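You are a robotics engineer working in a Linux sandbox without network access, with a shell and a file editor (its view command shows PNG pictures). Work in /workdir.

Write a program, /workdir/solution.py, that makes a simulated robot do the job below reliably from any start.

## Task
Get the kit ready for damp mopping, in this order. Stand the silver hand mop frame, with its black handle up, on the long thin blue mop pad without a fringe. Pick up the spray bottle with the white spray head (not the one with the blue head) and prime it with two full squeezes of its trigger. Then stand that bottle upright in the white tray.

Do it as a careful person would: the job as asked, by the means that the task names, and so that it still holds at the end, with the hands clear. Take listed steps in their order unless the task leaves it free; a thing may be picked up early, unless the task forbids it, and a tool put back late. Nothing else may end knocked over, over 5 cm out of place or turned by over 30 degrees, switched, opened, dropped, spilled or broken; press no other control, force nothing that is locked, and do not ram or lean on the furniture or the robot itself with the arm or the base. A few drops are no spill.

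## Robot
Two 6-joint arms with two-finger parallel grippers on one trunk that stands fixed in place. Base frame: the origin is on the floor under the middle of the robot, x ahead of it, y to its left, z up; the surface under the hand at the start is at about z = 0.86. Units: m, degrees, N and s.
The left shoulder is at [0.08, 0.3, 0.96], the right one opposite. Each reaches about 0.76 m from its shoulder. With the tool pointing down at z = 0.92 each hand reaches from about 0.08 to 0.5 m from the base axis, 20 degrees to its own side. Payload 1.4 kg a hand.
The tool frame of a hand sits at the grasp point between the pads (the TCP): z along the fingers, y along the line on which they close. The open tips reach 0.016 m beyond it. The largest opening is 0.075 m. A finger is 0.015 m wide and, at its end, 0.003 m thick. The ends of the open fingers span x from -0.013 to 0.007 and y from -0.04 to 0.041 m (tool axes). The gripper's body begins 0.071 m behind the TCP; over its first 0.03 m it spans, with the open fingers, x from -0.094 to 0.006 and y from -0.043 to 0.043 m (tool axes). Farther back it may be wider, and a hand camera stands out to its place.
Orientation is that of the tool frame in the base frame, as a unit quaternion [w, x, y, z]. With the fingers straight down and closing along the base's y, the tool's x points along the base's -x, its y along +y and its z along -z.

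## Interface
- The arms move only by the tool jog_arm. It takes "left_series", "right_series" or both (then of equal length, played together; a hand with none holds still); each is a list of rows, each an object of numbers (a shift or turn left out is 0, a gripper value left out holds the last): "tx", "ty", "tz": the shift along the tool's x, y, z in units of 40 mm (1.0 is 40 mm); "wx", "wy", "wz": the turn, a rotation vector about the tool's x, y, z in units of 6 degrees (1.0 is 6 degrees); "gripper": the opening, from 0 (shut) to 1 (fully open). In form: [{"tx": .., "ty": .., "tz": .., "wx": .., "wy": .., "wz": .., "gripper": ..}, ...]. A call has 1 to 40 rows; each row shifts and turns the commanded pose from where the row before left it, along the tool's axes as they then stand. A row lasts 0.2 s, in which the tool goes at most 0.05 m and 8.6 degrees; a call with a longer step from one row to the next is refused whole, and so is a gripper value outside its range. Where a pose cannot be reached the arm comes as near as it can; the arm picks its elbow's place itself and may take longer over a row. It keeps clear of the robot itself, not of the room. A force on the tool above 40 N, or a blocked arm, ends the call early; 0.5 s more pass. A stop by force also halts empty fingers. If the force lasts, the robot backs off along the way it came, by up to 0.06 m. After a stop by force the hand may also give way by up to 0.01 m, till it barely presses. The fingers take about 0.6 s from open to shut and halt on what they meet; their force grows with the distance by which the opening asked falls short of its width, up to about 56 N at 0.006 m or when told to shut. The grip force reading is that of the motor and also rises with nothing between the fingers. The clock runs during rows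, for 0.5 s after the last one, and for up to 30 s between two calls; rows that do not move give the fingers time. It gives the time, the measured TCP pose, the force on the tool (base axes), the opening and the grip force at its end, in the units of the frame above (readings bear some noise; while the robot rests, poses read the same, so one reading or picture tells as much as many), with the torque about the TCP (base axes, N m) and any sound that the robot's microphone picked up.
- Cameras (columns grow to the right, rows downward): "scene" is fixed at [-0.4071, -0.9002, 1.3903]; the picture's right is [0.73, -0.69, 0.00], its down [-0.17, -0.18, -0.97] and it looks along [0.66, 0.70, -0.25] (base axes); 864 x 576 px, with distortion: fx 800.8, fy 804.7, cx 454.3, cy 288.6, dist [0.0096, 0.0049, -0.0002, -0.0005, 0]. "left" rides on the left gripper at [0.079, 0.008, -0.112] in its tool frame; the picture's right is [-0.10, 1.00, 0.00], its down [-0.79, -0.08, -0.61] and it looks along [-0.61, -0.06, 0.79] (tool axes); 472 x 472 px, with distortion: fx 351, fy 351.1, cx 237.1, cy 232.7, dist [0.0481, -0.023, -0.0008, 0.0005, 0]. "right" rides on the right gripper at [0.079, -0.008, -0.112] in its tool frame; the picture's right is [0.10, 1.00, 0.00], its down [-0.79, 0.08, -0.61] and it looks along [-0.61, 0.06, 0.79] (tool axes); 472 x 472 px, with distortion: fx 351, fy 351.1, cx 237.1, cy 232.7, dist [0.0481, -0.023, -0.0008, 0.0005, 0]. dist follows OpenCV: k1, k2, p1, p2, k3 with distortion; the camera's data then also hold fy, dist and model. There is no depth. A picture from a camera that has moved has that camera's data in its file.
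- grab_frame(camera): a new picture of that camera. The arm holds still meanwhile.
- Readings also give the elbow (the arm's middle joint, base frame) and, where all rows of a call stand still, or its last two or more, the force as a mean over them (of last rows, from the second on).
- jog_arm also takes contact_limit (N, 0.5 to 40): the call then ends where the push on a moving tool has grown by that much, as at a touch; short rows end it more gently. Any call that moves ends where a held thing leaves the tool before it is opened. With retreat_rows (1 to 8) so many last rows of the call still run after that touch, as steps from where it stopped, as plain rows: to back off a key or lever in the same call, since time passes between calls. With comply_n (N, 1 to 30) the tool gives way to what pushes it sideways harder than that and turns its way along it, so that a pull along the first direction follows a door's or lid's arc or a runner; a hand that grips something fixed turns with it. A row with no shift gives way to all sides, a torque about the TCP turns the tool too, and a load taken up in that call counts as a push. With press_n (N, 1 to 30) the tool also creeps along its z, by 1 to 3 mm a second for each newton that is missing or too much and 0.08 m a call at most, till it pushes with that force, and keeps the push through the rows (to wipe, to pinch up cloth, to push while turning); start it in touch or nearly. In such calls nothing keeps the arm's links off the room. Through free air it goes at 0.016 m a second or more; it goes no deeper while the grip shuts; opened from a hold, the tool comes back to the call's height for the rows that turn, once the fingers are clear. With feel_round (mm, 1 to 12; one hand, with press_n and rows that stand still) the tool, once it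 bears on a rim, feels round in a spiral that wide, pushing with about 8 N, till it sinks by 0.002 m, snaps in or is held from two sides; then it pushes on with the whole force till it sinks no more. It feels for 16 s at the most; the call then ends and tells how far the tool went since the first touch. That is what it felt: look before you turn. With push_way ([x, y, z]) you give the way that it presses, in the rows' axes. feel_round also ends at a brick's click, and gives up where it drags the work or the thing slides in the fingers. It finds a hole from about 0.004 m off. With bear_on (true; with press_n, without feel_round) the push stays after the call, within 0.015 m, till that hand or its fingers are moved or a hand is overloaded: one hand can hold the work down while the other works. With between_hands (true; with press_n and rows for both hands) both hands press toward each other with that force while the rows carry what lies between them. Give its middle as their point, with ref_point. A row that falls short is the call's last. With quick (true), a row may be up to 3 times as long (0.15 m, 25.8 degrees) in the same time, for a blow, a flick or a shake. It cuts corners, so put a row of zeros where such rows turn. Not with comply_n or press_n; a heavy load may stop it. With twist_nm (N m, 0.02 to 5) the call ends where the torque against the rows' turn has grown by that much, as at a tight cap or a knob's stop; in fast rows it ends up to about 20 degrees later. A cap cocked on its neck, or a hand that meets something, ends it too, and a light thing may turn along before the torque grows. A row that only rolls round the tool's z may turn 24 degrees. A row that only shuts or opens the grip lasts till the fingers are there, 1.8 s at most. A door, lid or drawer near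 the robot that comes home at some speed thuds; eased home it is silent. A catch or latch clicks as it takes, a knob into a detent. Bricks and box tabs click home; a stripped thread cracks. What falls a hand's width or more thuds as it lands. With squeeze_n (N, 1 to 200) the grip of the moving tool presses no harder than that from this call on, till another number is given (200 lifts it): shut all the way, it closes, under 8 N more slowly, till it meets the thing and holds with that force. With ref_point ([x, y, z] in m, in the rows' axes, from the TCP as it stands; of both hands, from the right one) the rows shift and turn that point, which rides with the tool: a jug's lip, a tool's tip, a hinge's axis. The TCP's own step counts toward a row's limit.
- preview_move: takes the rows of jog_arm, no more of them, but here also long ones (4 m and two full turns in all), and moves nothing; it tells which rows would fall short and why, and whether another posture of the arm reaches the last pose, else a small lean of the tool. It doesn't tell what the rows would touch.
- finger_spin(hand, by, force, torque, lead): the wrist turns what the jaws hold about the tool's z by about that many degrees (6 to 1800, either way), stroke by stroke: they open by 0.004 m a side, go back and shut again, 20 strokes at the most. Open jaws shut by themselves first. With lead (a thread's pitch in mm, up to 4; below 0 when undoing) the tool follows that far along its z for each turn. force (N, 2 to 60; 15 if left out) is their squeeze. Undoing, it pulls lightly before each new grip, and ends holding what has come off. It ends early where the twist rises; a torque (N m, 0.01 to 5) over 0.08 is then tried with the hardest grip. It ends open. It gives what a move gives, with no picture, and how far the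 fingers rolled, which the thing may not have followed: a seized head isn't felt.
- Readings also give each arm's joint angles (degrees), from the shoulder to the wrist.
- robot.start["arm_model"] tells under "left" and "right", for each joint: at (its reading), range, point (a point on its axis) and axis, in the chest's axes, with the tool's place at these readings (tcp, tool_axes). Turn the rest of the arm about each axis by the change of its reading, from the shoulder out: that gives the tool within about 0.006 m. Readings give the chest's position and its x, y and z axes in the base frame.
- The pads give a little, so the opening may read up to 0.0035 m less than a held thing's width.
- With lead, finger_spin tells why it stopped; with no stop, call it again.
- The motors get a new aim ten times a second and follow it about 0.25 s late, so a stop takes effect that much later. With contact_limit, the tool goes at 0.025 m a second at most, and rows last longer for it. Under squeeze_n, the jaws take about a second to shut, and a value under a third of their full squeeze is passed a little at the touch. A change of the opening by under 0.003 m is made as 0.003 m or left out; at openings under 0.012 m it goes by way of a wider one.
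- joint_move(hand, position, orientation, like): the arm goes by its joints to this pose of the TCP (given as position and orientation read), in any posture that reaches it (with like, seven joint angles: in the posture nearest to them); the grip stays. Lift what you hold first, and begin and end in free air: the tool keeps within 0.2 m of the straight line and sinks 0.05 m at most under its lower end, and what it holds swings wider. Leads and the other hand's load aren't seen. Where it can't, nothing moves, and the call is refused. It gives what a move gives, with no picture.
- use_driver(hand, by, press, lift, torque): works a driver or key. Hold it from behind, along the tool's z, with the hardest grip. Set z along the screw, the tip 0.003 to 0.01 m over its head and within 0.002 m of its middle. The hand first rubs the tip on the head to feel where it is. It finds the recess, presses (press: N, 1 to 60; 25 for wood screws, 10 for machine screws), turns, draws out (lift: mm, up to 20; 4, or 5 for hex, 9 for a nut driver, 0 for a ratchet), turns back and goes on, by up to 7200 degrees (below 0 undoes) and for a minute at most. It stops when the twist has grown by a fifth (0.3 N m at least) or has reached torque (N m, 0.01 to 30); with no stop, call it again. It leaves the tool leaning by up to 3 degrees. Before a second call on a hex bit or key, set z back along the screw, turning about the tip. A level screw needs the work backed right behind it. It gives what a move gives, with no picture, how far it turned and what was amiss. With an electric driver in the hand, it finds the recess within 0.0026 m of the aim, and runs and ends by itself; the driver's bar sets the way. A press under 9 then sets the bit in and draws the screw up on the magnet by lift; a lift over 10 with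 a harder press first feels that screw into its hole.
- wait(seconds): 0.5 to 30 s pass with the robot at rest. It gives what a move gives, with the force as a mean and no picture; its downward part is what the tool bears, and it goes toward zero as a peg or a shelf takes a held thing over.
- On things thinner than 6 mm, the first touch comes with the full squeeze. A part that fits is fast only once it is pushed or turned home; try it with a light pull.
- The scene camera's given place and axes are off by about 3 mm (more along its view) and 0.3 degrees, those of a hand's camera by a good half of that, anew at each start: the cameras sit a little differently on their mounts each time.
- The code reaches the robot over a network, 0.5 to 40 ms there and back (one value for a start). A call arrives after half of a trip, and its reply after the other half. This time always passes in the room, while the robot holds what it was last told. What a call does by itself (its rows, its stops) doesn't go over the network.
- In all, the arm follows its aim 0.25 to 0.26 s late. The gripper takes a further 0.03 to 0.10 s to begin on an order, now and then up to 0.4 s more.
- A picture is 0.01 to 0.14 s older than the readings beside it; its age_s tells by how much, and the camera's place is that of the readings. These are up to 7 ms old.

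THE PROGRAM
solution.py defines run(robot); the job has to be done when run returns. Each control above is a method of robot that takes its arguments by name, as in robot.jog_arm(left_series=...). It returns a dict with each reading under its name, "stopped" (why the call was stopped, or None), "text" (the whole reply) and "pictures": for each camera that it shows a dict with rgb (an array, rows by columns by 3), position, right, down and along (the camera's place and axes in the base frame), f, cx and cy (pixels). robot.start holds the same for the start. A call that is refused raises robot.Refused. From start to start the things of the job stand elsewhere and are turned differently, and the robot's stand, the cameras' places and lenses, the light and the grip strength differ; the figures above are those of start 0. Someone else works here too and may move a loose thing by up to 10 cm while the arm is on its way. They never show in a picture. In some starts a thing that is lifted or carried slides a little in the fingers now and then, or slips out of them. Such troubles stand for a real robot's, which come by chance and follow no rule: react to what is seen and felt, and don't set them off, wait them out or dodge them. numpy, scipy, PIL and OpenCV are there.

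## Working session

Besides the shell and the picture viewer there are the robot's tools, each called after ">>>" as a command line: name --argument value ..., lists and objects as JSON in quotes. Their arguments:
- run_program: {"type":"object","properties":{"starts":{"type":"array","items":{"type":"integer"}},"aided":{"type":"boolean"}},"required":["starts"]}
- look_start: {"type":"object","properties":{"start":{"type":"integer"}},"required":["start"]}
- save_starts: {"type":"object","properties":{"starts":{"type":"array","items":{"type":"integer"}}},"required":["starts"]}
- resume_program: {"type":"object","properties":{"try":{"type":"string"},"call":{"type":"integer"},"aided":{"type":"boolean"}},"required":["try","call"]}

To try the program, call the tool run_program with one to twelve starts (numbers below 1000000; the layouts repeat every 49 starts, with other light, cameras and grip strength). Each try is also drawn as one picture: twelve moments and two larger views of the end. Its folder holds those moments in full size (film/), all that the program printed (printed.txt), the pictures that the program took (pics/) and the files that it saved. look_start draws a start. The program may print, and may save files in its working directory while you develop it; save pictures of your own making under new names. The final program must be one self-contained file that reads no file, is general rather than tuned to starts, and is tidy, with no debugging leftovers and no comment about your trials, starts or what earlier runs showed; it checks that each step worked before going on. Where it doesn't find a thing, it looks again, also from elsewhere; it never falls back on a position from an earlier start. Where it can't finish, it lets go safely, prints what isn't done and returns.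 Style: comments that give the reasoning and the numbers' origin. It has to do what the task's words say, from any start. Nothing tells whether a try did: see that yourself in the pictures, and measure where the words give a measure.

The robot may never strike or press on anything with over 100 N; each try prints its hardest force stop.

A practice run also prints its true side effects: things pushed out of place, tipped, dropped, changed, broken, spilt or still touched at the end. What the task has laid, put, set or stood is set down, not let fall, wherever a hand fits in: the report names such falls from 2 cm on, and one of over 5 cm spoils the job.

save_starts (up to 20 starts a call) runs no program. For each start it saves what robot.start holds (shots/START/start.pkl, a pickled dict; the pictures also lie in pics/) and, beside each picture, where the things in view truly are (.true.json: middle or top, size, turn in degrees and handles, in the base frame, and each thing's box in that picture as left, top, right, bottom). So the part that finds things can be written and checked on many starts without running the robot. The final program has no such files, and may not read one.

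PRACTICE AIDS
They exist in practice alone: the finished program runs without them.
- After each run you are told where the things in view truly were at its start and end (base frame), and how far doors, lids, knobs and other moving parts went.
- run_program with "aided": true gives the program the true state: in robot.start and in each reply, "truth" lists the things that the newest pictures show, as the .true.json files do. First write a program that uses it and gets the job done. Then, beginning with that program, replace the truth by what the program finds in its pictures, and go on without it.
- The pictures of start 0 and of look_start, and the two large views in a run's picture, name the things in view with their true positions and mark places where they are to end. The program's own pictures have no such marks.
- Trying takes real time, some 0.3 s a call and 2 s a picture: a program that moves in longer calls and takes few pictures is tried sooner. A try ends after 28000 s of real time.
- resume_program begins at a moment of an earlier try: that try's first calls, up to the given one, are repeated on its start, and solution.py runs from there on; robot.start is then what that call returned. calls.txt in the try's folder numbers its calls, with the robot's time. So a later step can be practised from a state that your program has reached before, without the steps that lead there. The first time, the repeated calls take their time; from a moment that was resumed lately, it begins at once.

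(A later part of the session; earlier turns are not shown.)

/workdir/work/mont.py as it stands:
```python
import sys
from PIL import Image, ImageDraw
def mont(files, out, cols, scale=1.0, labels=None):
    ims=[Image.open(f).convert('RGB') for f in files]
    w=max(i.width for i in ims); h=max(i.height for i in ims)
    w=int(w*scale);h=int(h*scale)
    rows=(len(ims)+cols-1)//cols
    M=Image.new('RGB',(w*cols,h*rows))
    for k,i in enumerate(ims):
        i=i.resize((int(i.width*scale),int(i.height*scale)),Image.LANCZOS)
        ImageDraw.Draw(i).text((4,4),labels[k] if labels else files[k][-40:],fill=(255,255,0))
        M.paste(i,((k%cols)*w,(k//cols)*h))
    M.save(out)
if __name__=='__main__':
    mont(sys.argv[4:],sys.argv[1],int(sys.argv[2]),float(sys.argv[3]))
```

View /workdir/work/m1.png

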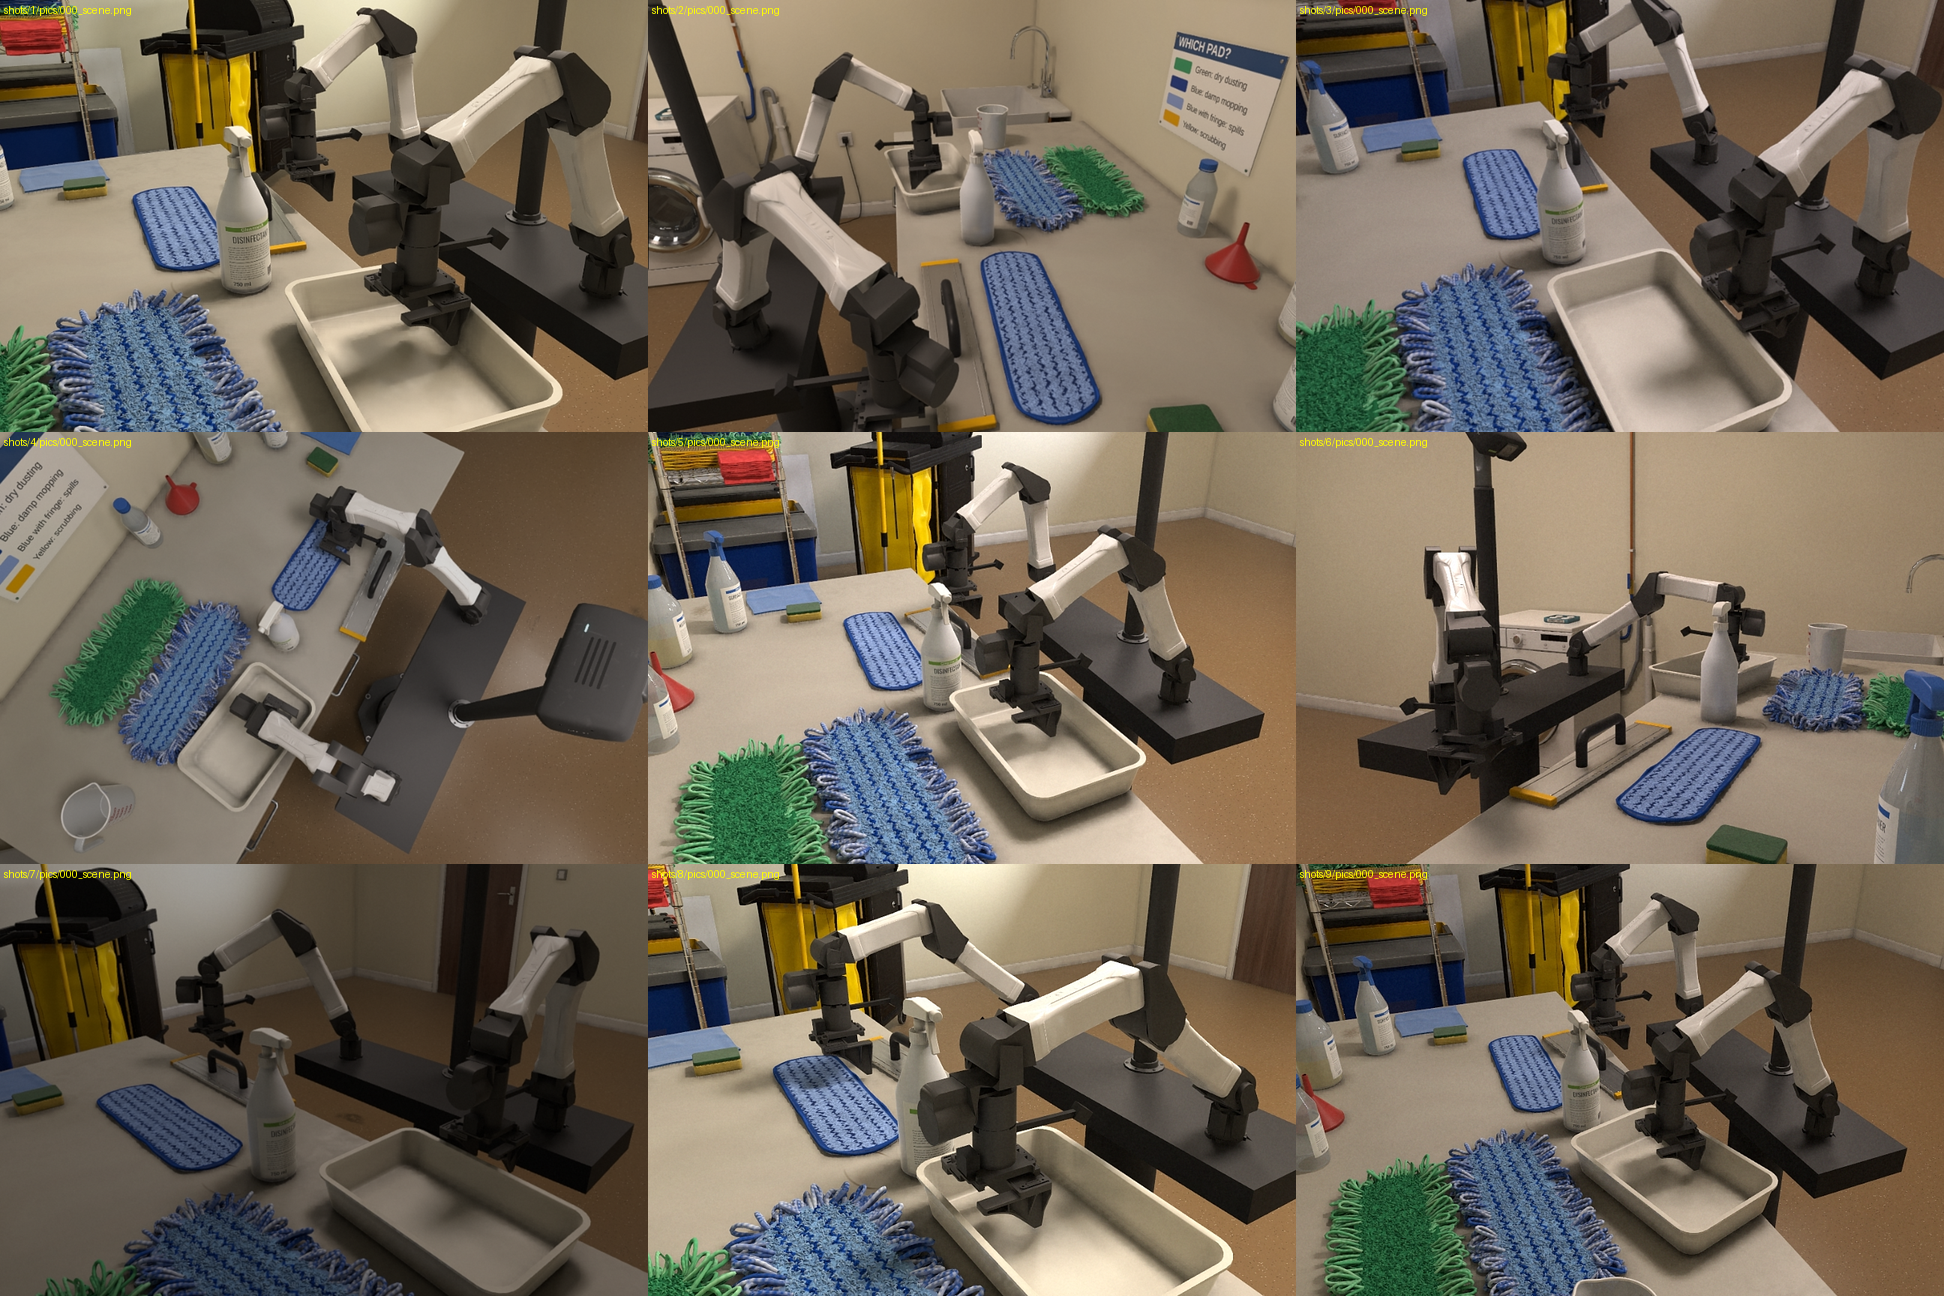

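View /workdir/work/m2.png

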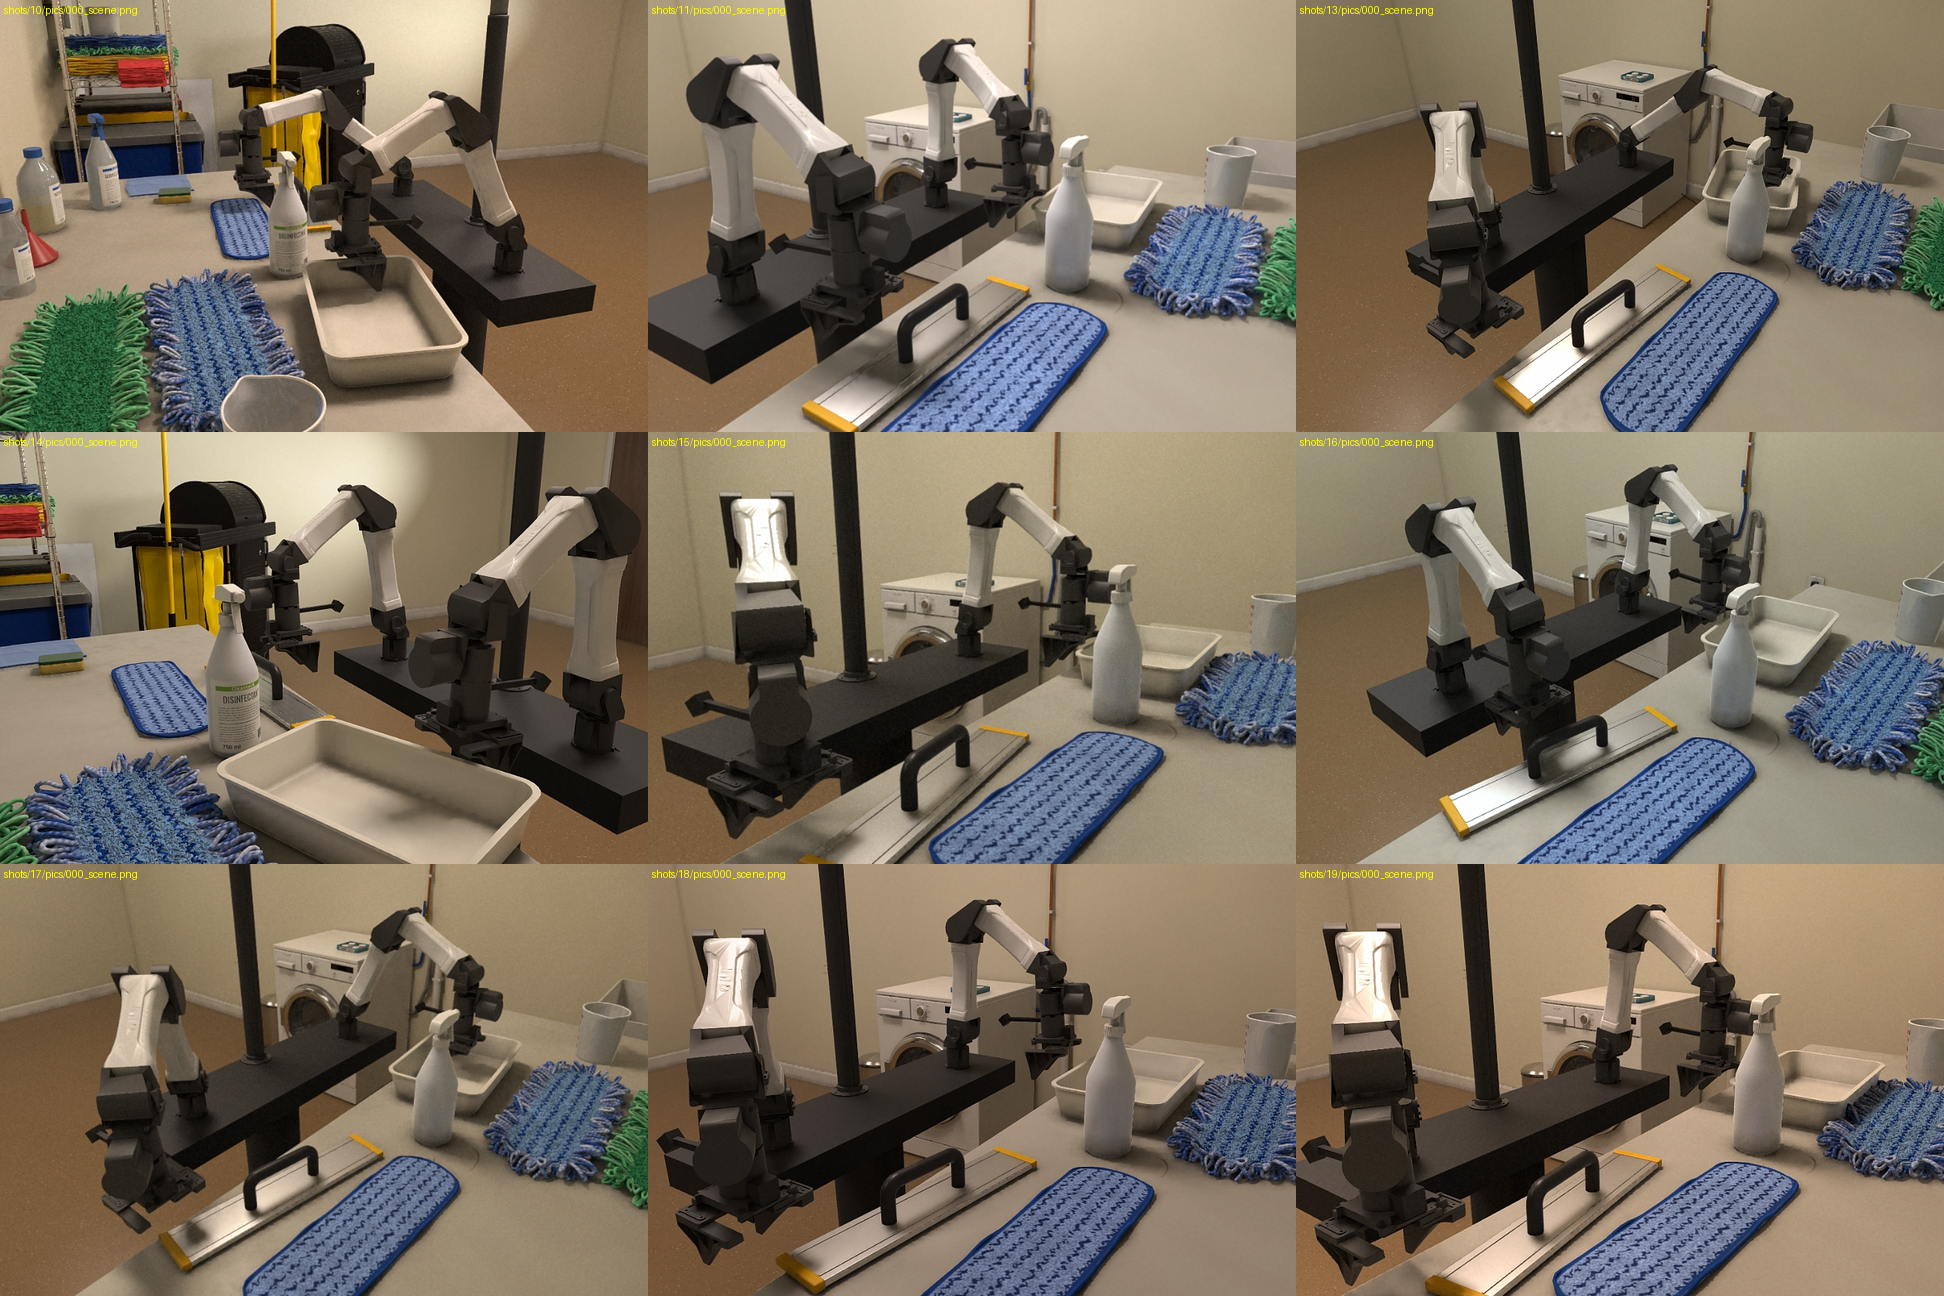

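>>> save_starts --starts '[20,21,22,23,24,25,26,27,28,29,30,31,32,33,34,35,36,37,38,39]'

```text
shots/20: start.pkl, pics/000_scene.true.json, pics/000_right.true.json, pics/000_left.true.json
shots/21: start.pkl, pics/000_scene.true.json, pics/000_right.true.json, pics/000_left.true.json
shots/22: start.pkl, pics/000_scene.true.json, pics/000_right.true.json, pics/000_left.true.json
shots/23: start.pkl, pics/000_scene.true.json, pics/000_right.true.json, pics/000_left.true.json
shots/24: start.pkl, pics/000_scene.true.json, pics/000_right.true.json, pics/000_left.true.json
shots/25: start.pkl, pics/000_scene.true.json, pics/000_right.true.json, pics/000_left.true.json
shots/26: start.pkl, pics/000_scene.true.json, pics/000_right.true.json, pics/000_left.true.json
shots/27: start.pkl, pics/000_scene.true.json, pics/000_right.true.json, pics/000_left.true.json
shots/28: start.pkl, pics/000_scene.true.json, pics/000_right.true.json, pics/000_left.true.json
shots/29: start.pkl, pics/000_scene.true.json, pics/000_right.true.json, pics/000_left.true.json
shots/30: start.pkl, pics/000_scene.true.json, pics/000_right.true.json, pics/000_left.true.json
shots/31: start.pkl, pics/000_scene.true.json, pics/000_right.true.json, pics/000_left.true.json
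shots/32: start.pkl, pics/000_scene.true.json, pics/000_right.true.json, pics/000_left.true.json
shots/33: start.pkl, pics/000_scene.true.json, pics/000_right.true.json, pics/000_left.true.json
shots/34: start.pkl, pics/000_scene.true.json, pics/000_right.true.json, pics/000_left.true.json
shots/35: start.pkl, pics/000_scene.true.json, pics/000_right.true.json, pics/000_left.true.json
shots/36: start.pkl, pics/000_scene.true.json, pics/000_right.true.json, pics/000_left.true.json
shots/37: start.pkl, pics/000_scene.true.json, pics/000_right.true.json, pics/000_left.true.json
shots/38: start.pkl, pics/000_scene.true.json, pics/000_right.true.json, pics/000_left.true.json
shots/39: start.pkl, pics/000_scene.true.json, pics/000_right.true.json, pics/000_left.true.json
```

>>> save_starts --starts '[40,41,42,43,44,45,46,47,48,49,50,61]'

```text
shots/40: start.pkl, pics/000_scene.true.json, pics/000_right.true.json, pics/000_left.true.json
shots/41: start.pkl, pics/000_scene.true.json, pics/000_right.true.json, pics/000_left.true.json
shots/42: start.pkl, pics/000_scene.true.json, pics/000_right.true.json, pics/000_left.true.json
shots/43: start.pkl, pics/000_scene.true.json, pics/000_right.true.json, pics/000_left.true.json
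shots/44: start.pkl, pics/000_scene.true.json, pics/000_right.true.json, pics/000_left.true.json
shots/45: start.pkl, pics/000_scene.true.json, pics/000_right.true.json, pics/000_left.true.json
shots/46: start.pkl, pics/000_scene.true.json, pics/000_right.true.json, pics/000_left.true.json
shots/47: start.pkl, pics/000_scene.true.json, pics/000_right.true.json, pics/000_left.true.json
shots/48: start.pkl, pics/000_scene.true.json, pics/000_right.true.json, pics/000_left.true.json
shots/49: start.pkl, pics/000_scene.true.json, pics/000_right.true.json, pics/000_left.true.json
shots/50: start.pkl, pics/000_scene.true.json, pics/000_right.true.json, pics/000_left.true.json
start 61: the simulator could not run this start; take another
```

```bash
cd /workdir; python3 work/mont.py work/m1.png 4 0.55 shots/{20,21,22,23,24,25,26,27,28,29,30,31,32,33,34,35}/pics/000_scene.png
python3 work/mont.py work/m2.png 4 0.55 shots/{36,37,38,39,40,41,42,43,44,45,46,47,48,49,50}/pics/000_scene.png
python3 - <<'E'
import json,glob,pickle
import numpy as np
for s in range(51):
    try: d=json.load(open(f'shots/{s}/pics/000_scene.true.json'))
    except: continue
    p=pickle.load(open(f'shots/{s}/start.pkl','rb'))
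    T={t['name']:t for t in d['things']}
    def g(n):
        t=T.get(n)
        if not t: return '   -   '
        return '%.2f,%5.2f/%4s'%(t['centre'][0],t['centre'][1],int(t['yaw']) if 'yaw' in t else '')
    print('%2d'%s,np.round(p['pictures']['scene']['position'],2),'L',np.round(p['left_position'][:2],2),'R',np.round(p['right_position'][:2],2),'F',g('hand mop frame'),'P',g('damp mop pad'),'B',g('disinfectant spray bottle'),'T',g('soaking tray'))
E
```

```text
 0 [-0.41 -0.9   1.39] L [0.5 0.3] R [ 0.5 -0.3] F 0.38,-0.20/  92 P 0.60,-0.26/     B 0.55, 0.06/ -90 T 0.49, 0.38/  11
 1 [0.86 0.92 1.37] L [0.4 0.3] R [ 0.31 -0.3 ] F 0.47,-0.29/ -97 P 0.65,-0.31/     B 0.60, 0.01/ -90 T 0.49, 0.35/  -6
 2 [ 0.39 -0.99  1.48] L [0.4 0.3] R [ 0.28 -0.57] F 0.44,-0.36/ -90 P 0.60,-0.36/     B 0.55,-0.04/ -90 T 0.46, 0.30/-170
 3 [0.78 0.81 1.47] L [0.31 0.3 ] R [ 0.27 -0.58] F 0.39,-0.47/  83 P 0.60,-0.36/     B 0.55,-0.04/ -90 T 0.51, 0.30/ 180
 4 [0.26 0.24 2.04] L [0.4 0.3] R [ 0.5 -0.3] F 0.39,-0.27/  94 P 0.60,-0.26/     B 0.55, 0.06/ -90 T 0.49, 0.36/ 173
 5 [0.92 1.2  1.57] L [0.4 0.3] R [ 0.31 -0.3 ] F 0.42,-0.17/ -82 P 0.60,-0.21/     B 0.55, 0.11/ -90 T 0.44, 0.37/-178
 6 [ 0.97 -1.33  1.29] L [0.5 0.3] R [ 0.31 -0.56] F 0.46,-0.34/ -96 P 0.65,-0.31/     B 0.60, 0.01/ -90 T 0.50, 0.32/ -14
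 7 [1.12 0.7  1.42] L [0.31 0.3 ] R [ 0.3  -0.56] F 0.43,-0.39/  89 P 0.65,-0.31/     B 0.60, 0.01/ -90 T 0.52, 0.33/ 174
 8 [0.91 0.86 1.39] L [0.5 0.3] R [ 0.5 -0.3] F 0.41,-0.24/ -84 P 0.60,-0.21/     B 0.55, 0.11/ -90 T 0.50, 0.38/   0
 9 [0.91 1.21 1.61] L [0.4 0.3] R [ 0.31 -0.3 ] F 0.43,-0.23/  99 P 0.60,-0.26/     B 0.55, 0.06/ -90 T 0.47, 0.35/  16
10 [0.84 1.39 1.44] L [0.4 0.3] R [ 0.5 -0.3] F 0.41,-0.28/ -93 P 0.60,-0.16/     B 0.55, 0.16/ -90 T 0.46, 0.47/  -9
11 [ 0.91 -0.8   1.34] L [0.3  0.25] R [ 0.31 -0.3 ] F 0.46,-0.23/  88 P 0.60,-0.26/     B 0.55, 0.06/ -90 T 0.48, 0.41/   5
13 [ 0.92 -0.92  1.49] L [0.5 0.3] R [ 0.3  -0.56] F 0.48,-0.38/ -96 P 0.65,-0.31/     B 0.60, 0.01/ -90 T 0.50, 0.30/-164
14 [0.91 0.91 1.3 ] L [0.31 0.3 ] R [ 0.31 -0.3 ] F 0.46,-0.21/  94 P 0.65,-0.31/     B 0.60, 0.01/ -90 T 0.52, 0.32/-158
15 [ 0.91 -0.93  1.25] L [0.31 0.3 ] R [ 0.32 -0.54] F 0.45,-0.34/  96 P 0.60,-0.26/     B 0.55, 0.06/ -90 T 0.52, 0.38/-180
16 [ 1.03 -0.77  1.46] L [0.31 0.3 ] R [ 0.31 -0.3 ] F 0.46,-0.30/-101 P 0.65,-0.31/     B 0.60, 0.01/ -90 T 0.52, 0.34/-174
17 [ 0.94 -0.87  1.46] L [0.4 0.3] R [ 0.28 -0.58] F 0.43,-0.38/  80 P 0.60,-0.36/     B 0.55,-0.04/ -90 T 0.47, 0.24/   5
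18 [ 0.95 -0.93  1.32] L [0.31 0.3 ] R [ 0.3  -0.56] F 0.45,-0.33/  81 P 0.65,-0.31/     B 0.60, 0.01/ -90 T 0.55, 0.28/   0
19 [ 0.96 -0.86  1.29] L [0.31 0.3 ] R [ 0.34 -0.52] F 0.43,-0.28/ -84 P 0.60,-0.21/     B 0.55, 0.11/ -90 T 0.54, 0.42/ 180
20 [1.   1.18 1.6 ] L [0.4 0.3] R [ 0.33 -0.53] F 0.42,-0.27/  77 P 0.60,-0.26/     B 0.55, 0.06/ -90 T 0.45, 0.36/-173
21 [ 1.03 -0.87  1.41] L [0.4 0.3] R [ 0.25 -0.6 ] F 0.42,-0.36/ -83 P 0.60,-0.46/     B 0.55,-0.14/ -90 T 0.43, 0.20/   3
22 [0.82 0.85 1.32] L [0.4 0.3] R [ 0.5 -0.3] F 0.35,-0.24/ -92 P 0.55,-0.31/     B 0.50, 0.01/ -90 T 0.44, 0.32/-179
23 [0.89 0.86 1.49] L [0.4 0.3] R [ 0.31 -0.55] F 0.43,-0.40/ -81 P 0.60,-0.26/     B 0.55, 0.06/ -90 T 0.46, 0.35/-164
24 [0.83 0.91 1.44] L [0.5 0.3] R [ 0.31 -0.3 ] F 0.42,-0.24/ -99 P 0.60,-0.26/     B 0.55, 0.06/ -90 T 0.51, 0.39/ 174
25 [ 0.97 -0.87  1.34] L [0.5 0.3] R [ 0.33 -0.53] F 0.44,-0.26/ -90 P 0.60,-0.26/     B 0.55, 0.06/ -90 T 0.48, 0.39/-167
26 [1.05 1.24 1.49] L [0.4 0.3] R [ 0.33 -0.54] F 0.42,-0.30/ -92 P 0.60,-0.26/     B 0.55, 0.06/ -90 T 0.49, 0.39/ 163
27 [0.82 1.22 1.59] L [0.31 0.3 ] R [ 0.31 -0.3 ] F 0.49,-0.31/ -90 P 0.65,-0.31/     B 0.60, 0.01/ -90 T 0.52, 0.32/-171
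28 [0.8  1.15 1.63] L [0.3 0.3] R [ 0.27 -0.58] F 0.43,-0.39/ -94 P 0.65,-0.41/     B 0.60,-0.09/ -90 T 0.56, 0.26/-176
29 [0.83 0.81 1.44] L [0.31 0.3 ] R [ 0.31 -0.3 ] F 0.47,-0.28/ -76 P 0.65,-0.31/     B 0.60, 0.01/ -90 T 0.54, 0.27/-175
30 [ 1.09 -1.51  1.78] L [0.5 0.3] R [ 0.33 -0.54] F 0.43,-0.26/ -97 P 0.60,-0.26/     B 0.55, 0.06/ -90 T 0.47, 0.34/-161
31 [ 1.01 -1.31  1.5 ] L [0.4 0.3] R [ 0.27 -0.58] F 0.40,-0.45/  86 P 0.60,-0.36/     B 0.55,-0.04/ -90 T 0.43, 0.28/  -3
32 [-0.32 -0.68  1.31] L [0.31 0.3 ] R [ 0.28 -0.57] F 0.45,-0.33/ -87 P 0.60,-0.36/     B 0.55,-0.04/ -90 T 0.52, 0.26/   0
33 [-0.36 -0.71  1.32] L [0.4 0.3] R [ 0.27 -0.58] F 0.42,-0.44/ -89 P 0.60,-0.36/     B 0.55,-0.04/ -90 T 0.43, 0.23/ 178
34 [1.05 0.8  1.31] L [0.5 0.3] R [ 0.31 -0.3 ] F 0.42,-0.24/-103 P 0.60,-0.26/     B 0.55, 0.06/ -90 T 0.49, 0.35/  13
35 [0.98 0.87 1.42] L [0.5 0.3] R [ 0.33 -0.53] F 0.44,-0.26/ -90 P 0.60,-0.26/     B 0.55, 0.06/ -90 T 0.49, 0.39/-178
36 [ 1.03 -0.85  1.29] L [0.31 0.3 ] R [ 0.31 -0.3 ] F 0.48,-0.33/  90 P 0.65,-0.31/     B 0.60, 0.01/ -90 T 0.53, 0.29/  -1
37 [ 1.12 -0.81  1.32] L [0.3 0.3] R [ 0.31 -0.55] F 0.45,-0.29/  98 P 0.65,-0.31/     B 0.60, 0.01/ -90 T 0.57, 0.36/   2
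38 [1.08 1.11 1.57] L [0.4 0.3] R [ 0.3  -0.56] F 0.43,-0.34/ 101 P 0.60,-0.31/     B 0.55, 0.01/ -90 T 0.47, 0.31/ -10
39 [0.87 0.89 1.4 ] L [0.4 0.3] R [ 0.32 -0.54] F 0.44,-0.32/ -94 P 0.60,-0.26/     B 0.55, 0.06/ -90 T 0.48, 0.34/-177
40 [0.99 0.88 1.41] L [0.24 0.46] R [ 0.26 -0.48] F 0.41,-0.37/-104 P 0.60,-0.26/     B 0.55, 0.06/ -90 T 0.50, 0.41/ -15
41 [1.04 0.69 1.49] L [0.4 0.3] R [ 0.5  -0.31] F 0.39,-0.42/ -95 P 0.60,-0.36/     B 0.55,-0.04/ -90 T 0.45, 0.32/   2
42 [0.84 1.02 1.4 ] L [0.4 0.3] R [ 0.5 -0.3] F 0.41,-0.18/  83 P 0.60,-0.26/     B 0.55, 0.06/ -90 T 0.46, 0.47/-169
43 [ 0.98 -1.31  1.32] L [0.3 0.3] R [ 0.3  -0.56] F 0.46,-0.36/  91 P 0.65,-0.31/     B 0.60, 0.01/ -90 T 0.55, 0.28/   0
44 [ 1.02 -0.81  1.23] L [0.31 0.3 ] R [ 0.31 -0.3 ] F 0.44,-0.28/  83 P 0.65,-0.31/     B 0.60, 0.01/ -90 T 0.55, 0.31/ 177
45 [1.14 1.27 1.39] L [0.31 0.3 ] R [ 0.31 -0.3 ] F 0.50,-0.27/  84 P 0.65,-0.21/     B 0.60, 0.11/ -90 T 0.55, 0.42/  13
46 [ 0.98 -0.84  1.25] L [0.31 0.3 ] R [ 0.31 -0.3 ] F 0.48,-0.28/ -97 P 0.65,-0.31/     B 0.60, 0.01/ -90 T 0.54, 0.36/ 180
47 [ 0.99 -0.71  1.42] L [0.31 0.3 ] R [ 0.31 -0.3 ] F 0.44,-0.23/  92 P 0.60,-0.21/     B 0.55, 0.11/ -90 T 0.50, 0.44/  10
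48 [ 0.82 -0.79  1.4 ] L [0.4 0.3] R [ 0.31 -0.3 ] F 0.45,-0.19/  95 P 0.60,-0.21/     B 0.55, 0.11/ -90 T 0.44, 0.48/ -10
49 [-0.75 -1.15  1.37] L [0.5 0.3] R [ 0.5 -0.3] F 0.38,-0.20/  92 P 0.60,-0.26/     B 0.55, 0.06/ -90 T 0.49, 0.38/  11
50 [0.85 0.94 1.33] L [0.4 0.3] R [ 0.31 -0.3 ] F 0.47,-0.29/ -97 P 0.65,-0.31/     B 0.60, 0.01/ -90 T 0.49, 0.35/  -6
```

View /workdir/work/m1.png

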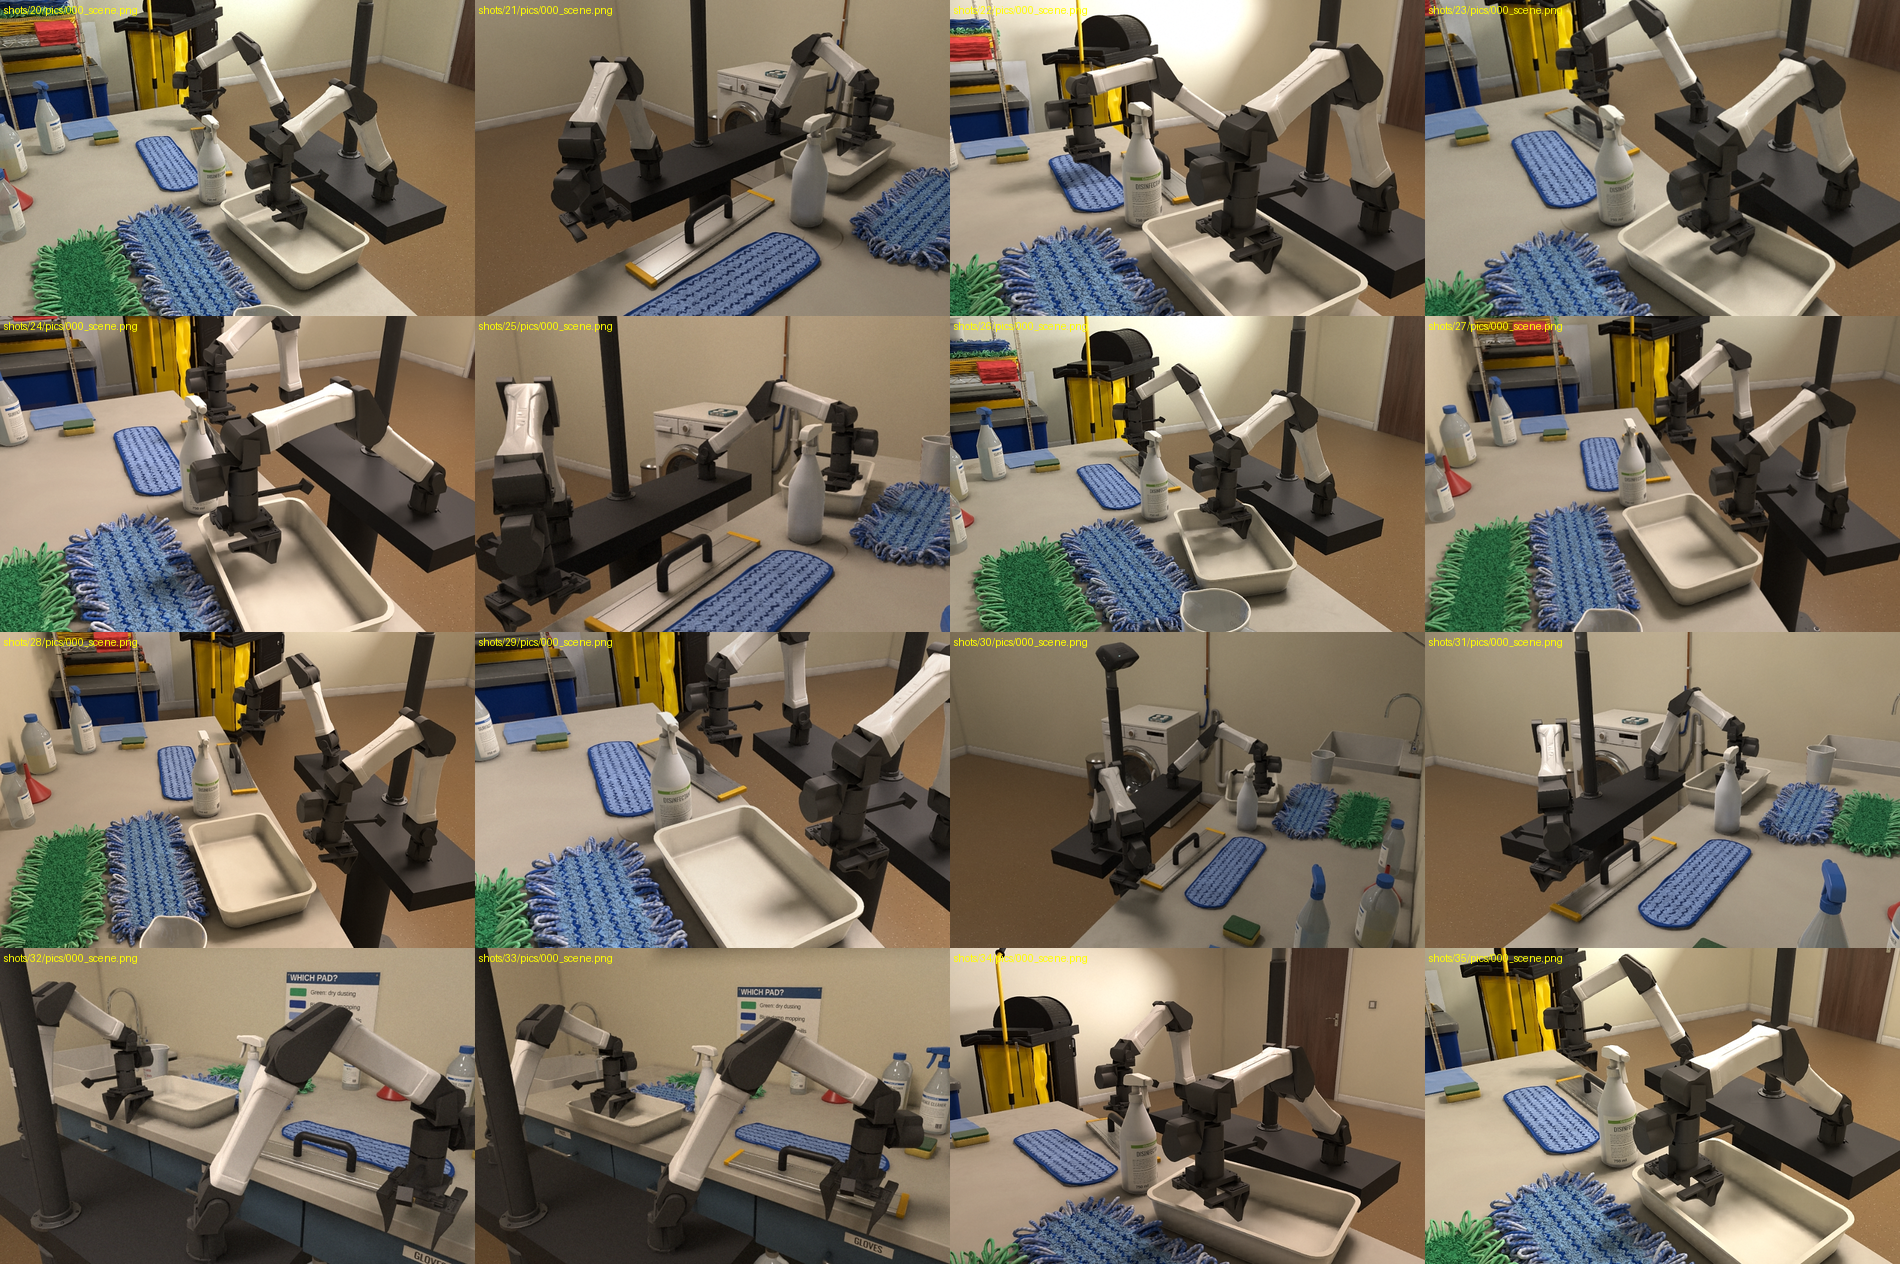

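View /workdir/work/m2.png

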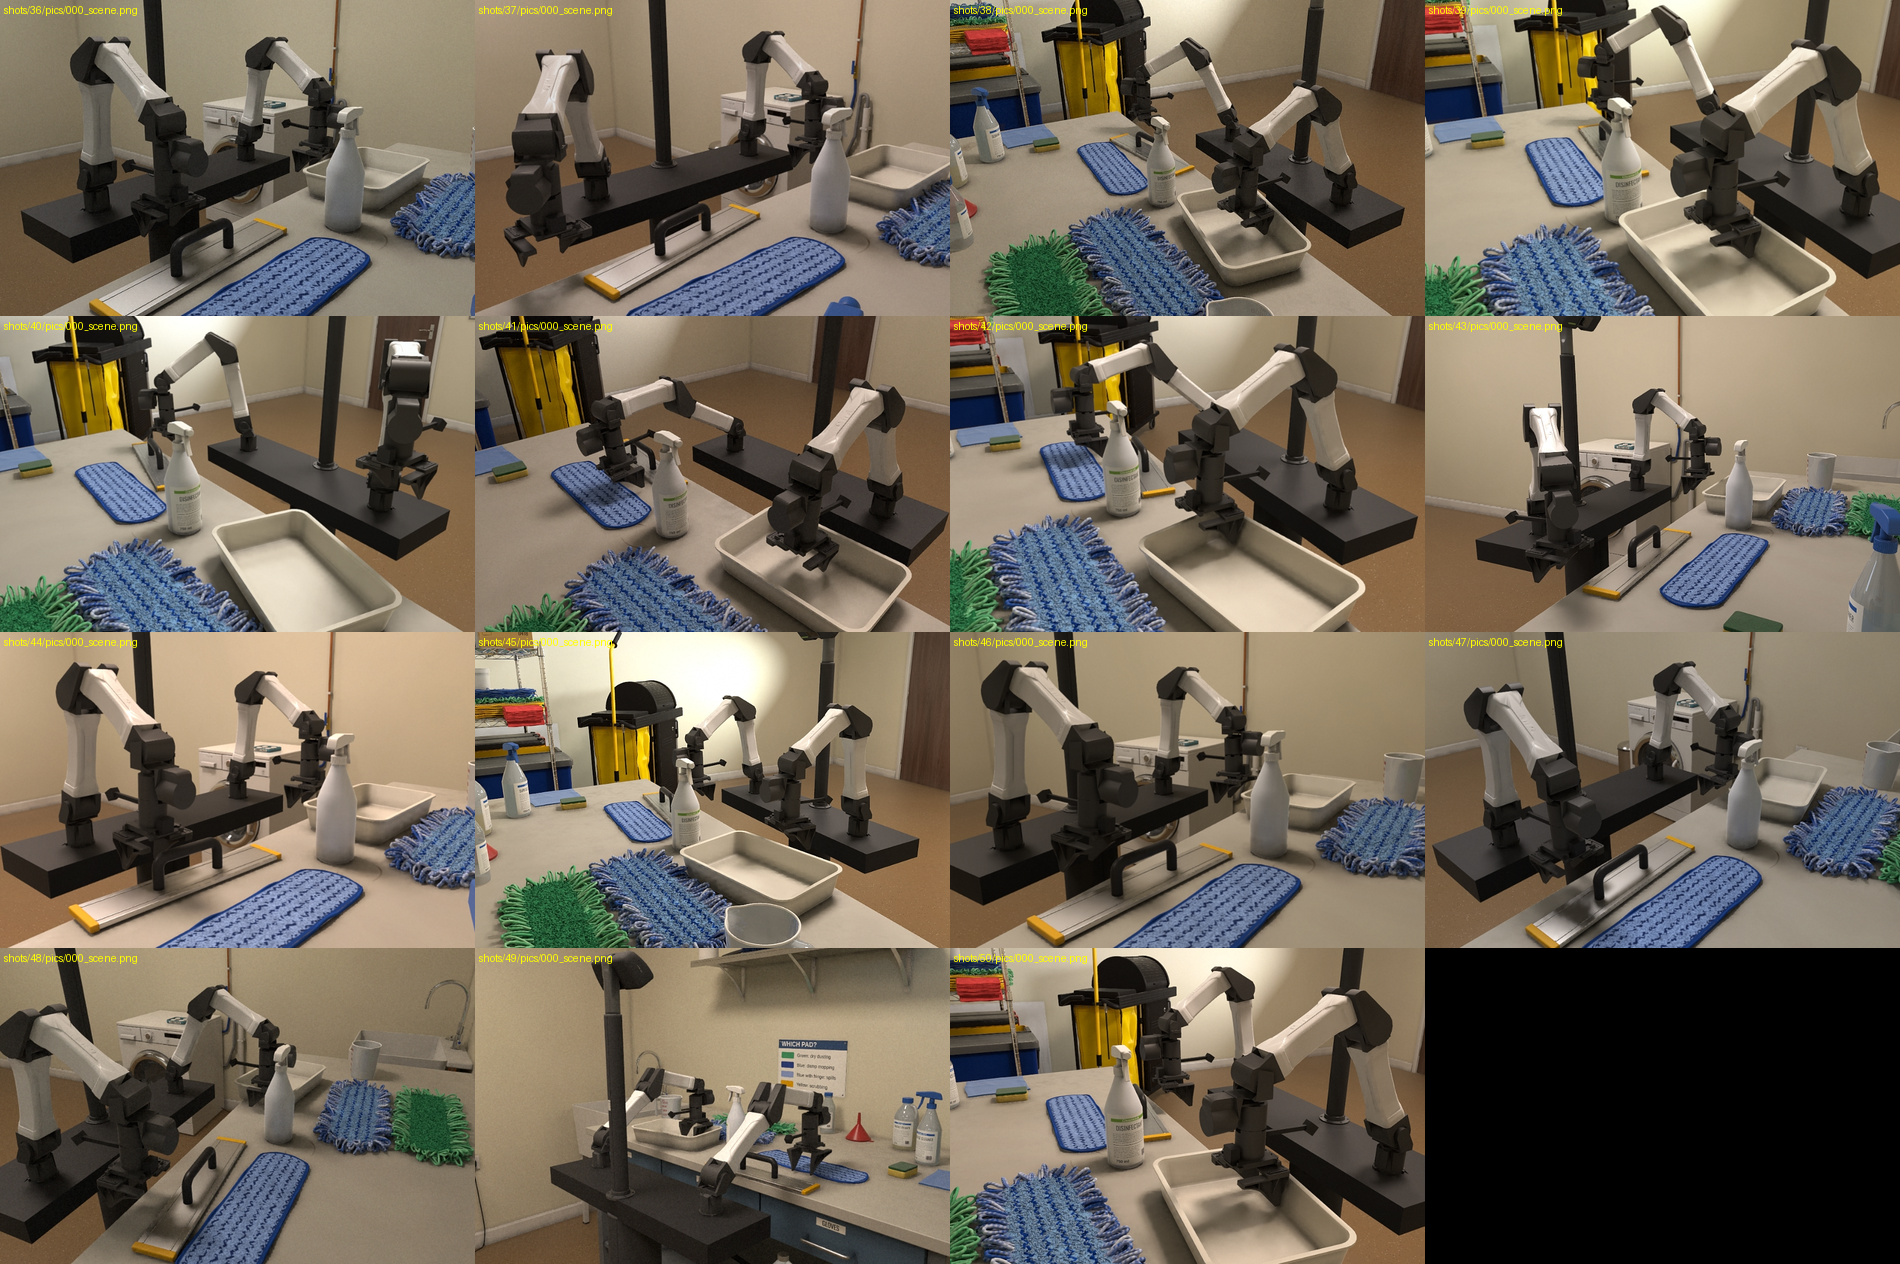

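```bash
cd /workdir; cat > work/kin.py <<'E'
import numpy as np, pickle
from scipy.spatial.transform import Rotation as Rot
from scipy.optimize import least_squares
S=pickle.load(open('/workdir/shots/0/start.pkl','rb'))
def fk(hand,q,S=S,links=False):
    m=S['arm_model'][hand]; R=np.eye(3); t=np.zeros(3); pts=[]
    for i in range(7):
        a=np.array(m['axis'][i]); p=np.array(m['point'][i])
        pts.append(R@p+t+np.array(S['chest position']))
        if not a.any(): continue
        Ri=Rot.from_rotvec(a/np.linalg.norm(a)*np.radians(q[i]-m['at'][i])).as_matrix()
        t=t+R@(p-Ri@p); R=R@Ri
    P=R@np.array(m['tcp'])+t+np.array(S['chest position']); Q=R@np.array(m['tool_axes']).T
    return (P,Q,pts) if links else (P,Q)
def tool(az,pitch,roll=0):
    # az: heading; pitch: degrees below level (90 = straight down)
    R0=np.array([[0,0,1],[0,1,0],[-1,0,0.]])
    return Rot.from_euler('ZY',[az,pitch],degrees=True).as_matrix()@R0@Rot.from_euler('z',roll,degrees=True).as_matrix()
def ik(hand,P,R,q0=None):
    m=S['arm_model'][hand]; rg=np.array(m['range']); idx=[0,1,3,4,5,6]
    def full(x):
        q=np.zeros(7); q[idx]=x; return q
    def f(x):
        p,Q=fk(hand,full(x)); return np.r_[(p-P)*1000,Rot.from_matrix(Q@R.T).as_rotvec()*57.3*3]
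    best=None
    for s in ([q0] if q0 is not None else [[0,30,0,70,30,90,0],[0,0,0,110,-20,90,0]]):
        r=least_squares(f,np.array(s,float)[idx],bounds=(rg[idx,0],rg[idx,1]))
        if best is None or r.cost<best.cost: best=r
    return full(best.x),np.linalg.norm(best.fun[:3]),np.linalg.norm(best.fun[3:])/3
if __name__=='__main__':
    np.set_printoptions(precision=1,suppress=True,linewidth=150)
    print(tool(0,90))
    for h,P,az,pi in [('left',[.55,.06,1.07],0,0),('left',[.6,-.09,1.07],0,0),('left',[.55,-.14,1.07],0,0),('left',[.55,-.24,1.07],0,0),('left',[.7,-.09,1.07],0,0),('left',[.5,.0,1.07],0,0),('left',[.45,0,1.1],-90,0),('right',[.45,0,1.13],90,0),('left',[.5,0,1.1],-90,0),('right',[.5,0,1.13],90,0),('right',[.55,0.06,1.07],90,0),('left',[.45,.4,1.08],0,0),('left',[.45,.4,1.18],0,0),('right',[.65,-.31,.94],0,90),('right',[.65,-.31,.94],0,75),('right',[.6,-.31,.94],0,90),('right',[.65,-.41,.98],0,70),('right',[.35,-.24,1.05],0,90),('right',[.45,-.3,1.1],0,90),('right',[.45,-.3,1.2],0,90),('right',[.3,-.3,1.2],0,70),('right',[.3,-.3,1.25],0,90)]:
        print(h,P,az,pi,*ik(h,np.array(P),tool(az,pi)))
E
python3 work/kin.py
python3 - <<'E'
from PIL import Image
import json
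ims=[]
for s in [0,7,33,49,34,41,16,11]:
    d=json.load(open(f'shots/{s}/pics/000_scene.true.json'))
    T={t['name']:t for t in d['things']}
    b=T['disinfectant spray bottle']['box']
    cx=(b[0]+b[2])//2; h=b[3]-b[1]
    im=Image.open(f'shots/{s}/pics/000_scene.png').crop((int(cx-.35*h),int(b[1]-.3*h),int(cx+.35*h),int(b[1]+.4*h))).resize((400,400),Image.LANCZOS)
    ims.append(im)
M=Image.new('RGB',(1600,800))
for k,i in enumerate(ims): M.paste(i,(k%4*400,k//4*400))
M.save('work/m1.png')
E
```

```text
[[-1.  0.  0.]
 [ 0.  1.  0.]
 [-0.  0. -1.]]
left [0.55, 0.06, 1.07] 0 0 [ 36.5  16.9   0.  109.9 -36.8 126.5  -0. ] 2.914335439641036e-13 1.967261130476934e-14
left [0.6, -0.09, 1.07] 0 0 [ 46.2  47.6   0.   61.6 -19.2 136.2  -0. ] 4.163336342344337e-14 5.436698268968009e-14
left [0.55, -0.14, 1.07] 0 0 [ 53.7  49.5   0.   58.3 -17.8 143.7  -0. ] 2.288783399261119e-13 4.77354161394074e-14
left [0.55, -0.24, 1.07] 0 0 [ 58.4  75.3   0.   13.8  -4.8 142.8  -3.2] 22.061198675878728 6.587389452122569
left [0.7, -0.09, 1.07] 0 0 [ 38.9  74.6   0.   13.8  -1.8 126.   -1.3] 15.716850087180726 4.05464718020737
left [0.5, 0.0, 1.07] 0 0 [ 47.6  17.5   0.  109.  -36.6 137.6  -0. ] 1.220405070403996e-13 2.8456937113895285e-14
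left [0.45, 0, 1.1] -90 0 [ 18.9  16.7   0.  103.  -29.6  18.9   0. ] 6.98479683277998e-12 1.5430829662133812e-12
right [0.45, 0, 1.13] 90 0 [ 18.9  15.3   0.   97.8 -23.1  18.9  -0. ] 1.5959994227699467e-12 3.4037945802306674e-13
left [0.5, 0, 1.1] -90 0 [ 16.9  26.8   0.   88.8 -25.6  16.9   0. ] 4.4719952361138684e-13 9.250573556549848e-15
right [0.5, 0, 1.13] 90 0 [ 16.9  25.8   0.   83.4 -19.2  16.9  -0. ] 3.061515884555943e-14 1.4643335458799285e-14
right [0.55, 0.06, 1.07] 90 0 [ 21.6  44.    0.   68.  -22.   21.6  -0. ] 4.0053709487069575e-13 1.4615946683789485e-14
left [0.45, 0.4, 1.08] 0 0 [-24.1 -19.    0.  142.6 -33.6  65.9   0. ] 2.3551386880256624e-13 6.595061704872585e-14
left [0.45, 0.4, 1.18] 0 0 [-24.1 -22.3   0.  121.6  -9.3  65.9   0. ] 2.5438405243138007e-13 2.8179233349055898e-14
right [0.65, -0.31, 0.94] 0 90 [-0.9 67.1  0.  13.8 76.8 90.  -1. ] 47.88301847859999 22.272393446456803
right [0.65, -0.31, 0.94] 0 75 [-1.  66.8  0.  13.8 72.  89.8 -0.9] 26.308176045894495 12.391897761121989
right [0.6, -0.31, 0.94] 0 90 [-1.  66.   0.  13.8 85.5 90.  -1. ] 33.013334120299916 14.728482347649098
right [0.65, -0.41, 0.98] 0 70 [-10.8  63.2   0.   13.8  70.1  86.4  -9.8] 28.051208738913115 13.264176890155602
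right [0.35, -0.24, 1.05] 0 90 [10.1 12.9  0.  75.4 88.  89.9 10.2] 7.818587110176211 3.7797342620265515
right [0.45, -0.3, 1.1] 0 90 [ 0.  24.8  0.  51.3 88.  90.   0. ] 29.4823197172079 15.836226326951886
right [0.45, -0.3, 1.2] 0 90 [ 0.  18.3  0.  44.  88.  90.   0. ] 55.511201615612016 29.724879405528302
right [0.3, -0.3, 1.2] 0 70 [  0.  -10.6   0.   69.1  88.   90.    0. ] 26.639068242929927 13.449780638033218
right [0.3, -0.3, 1.25] 0 90 [ 0.  -9.4  0.  66.4 88.  90.   0. ] 68.37241919263576 35.089672067112325
```

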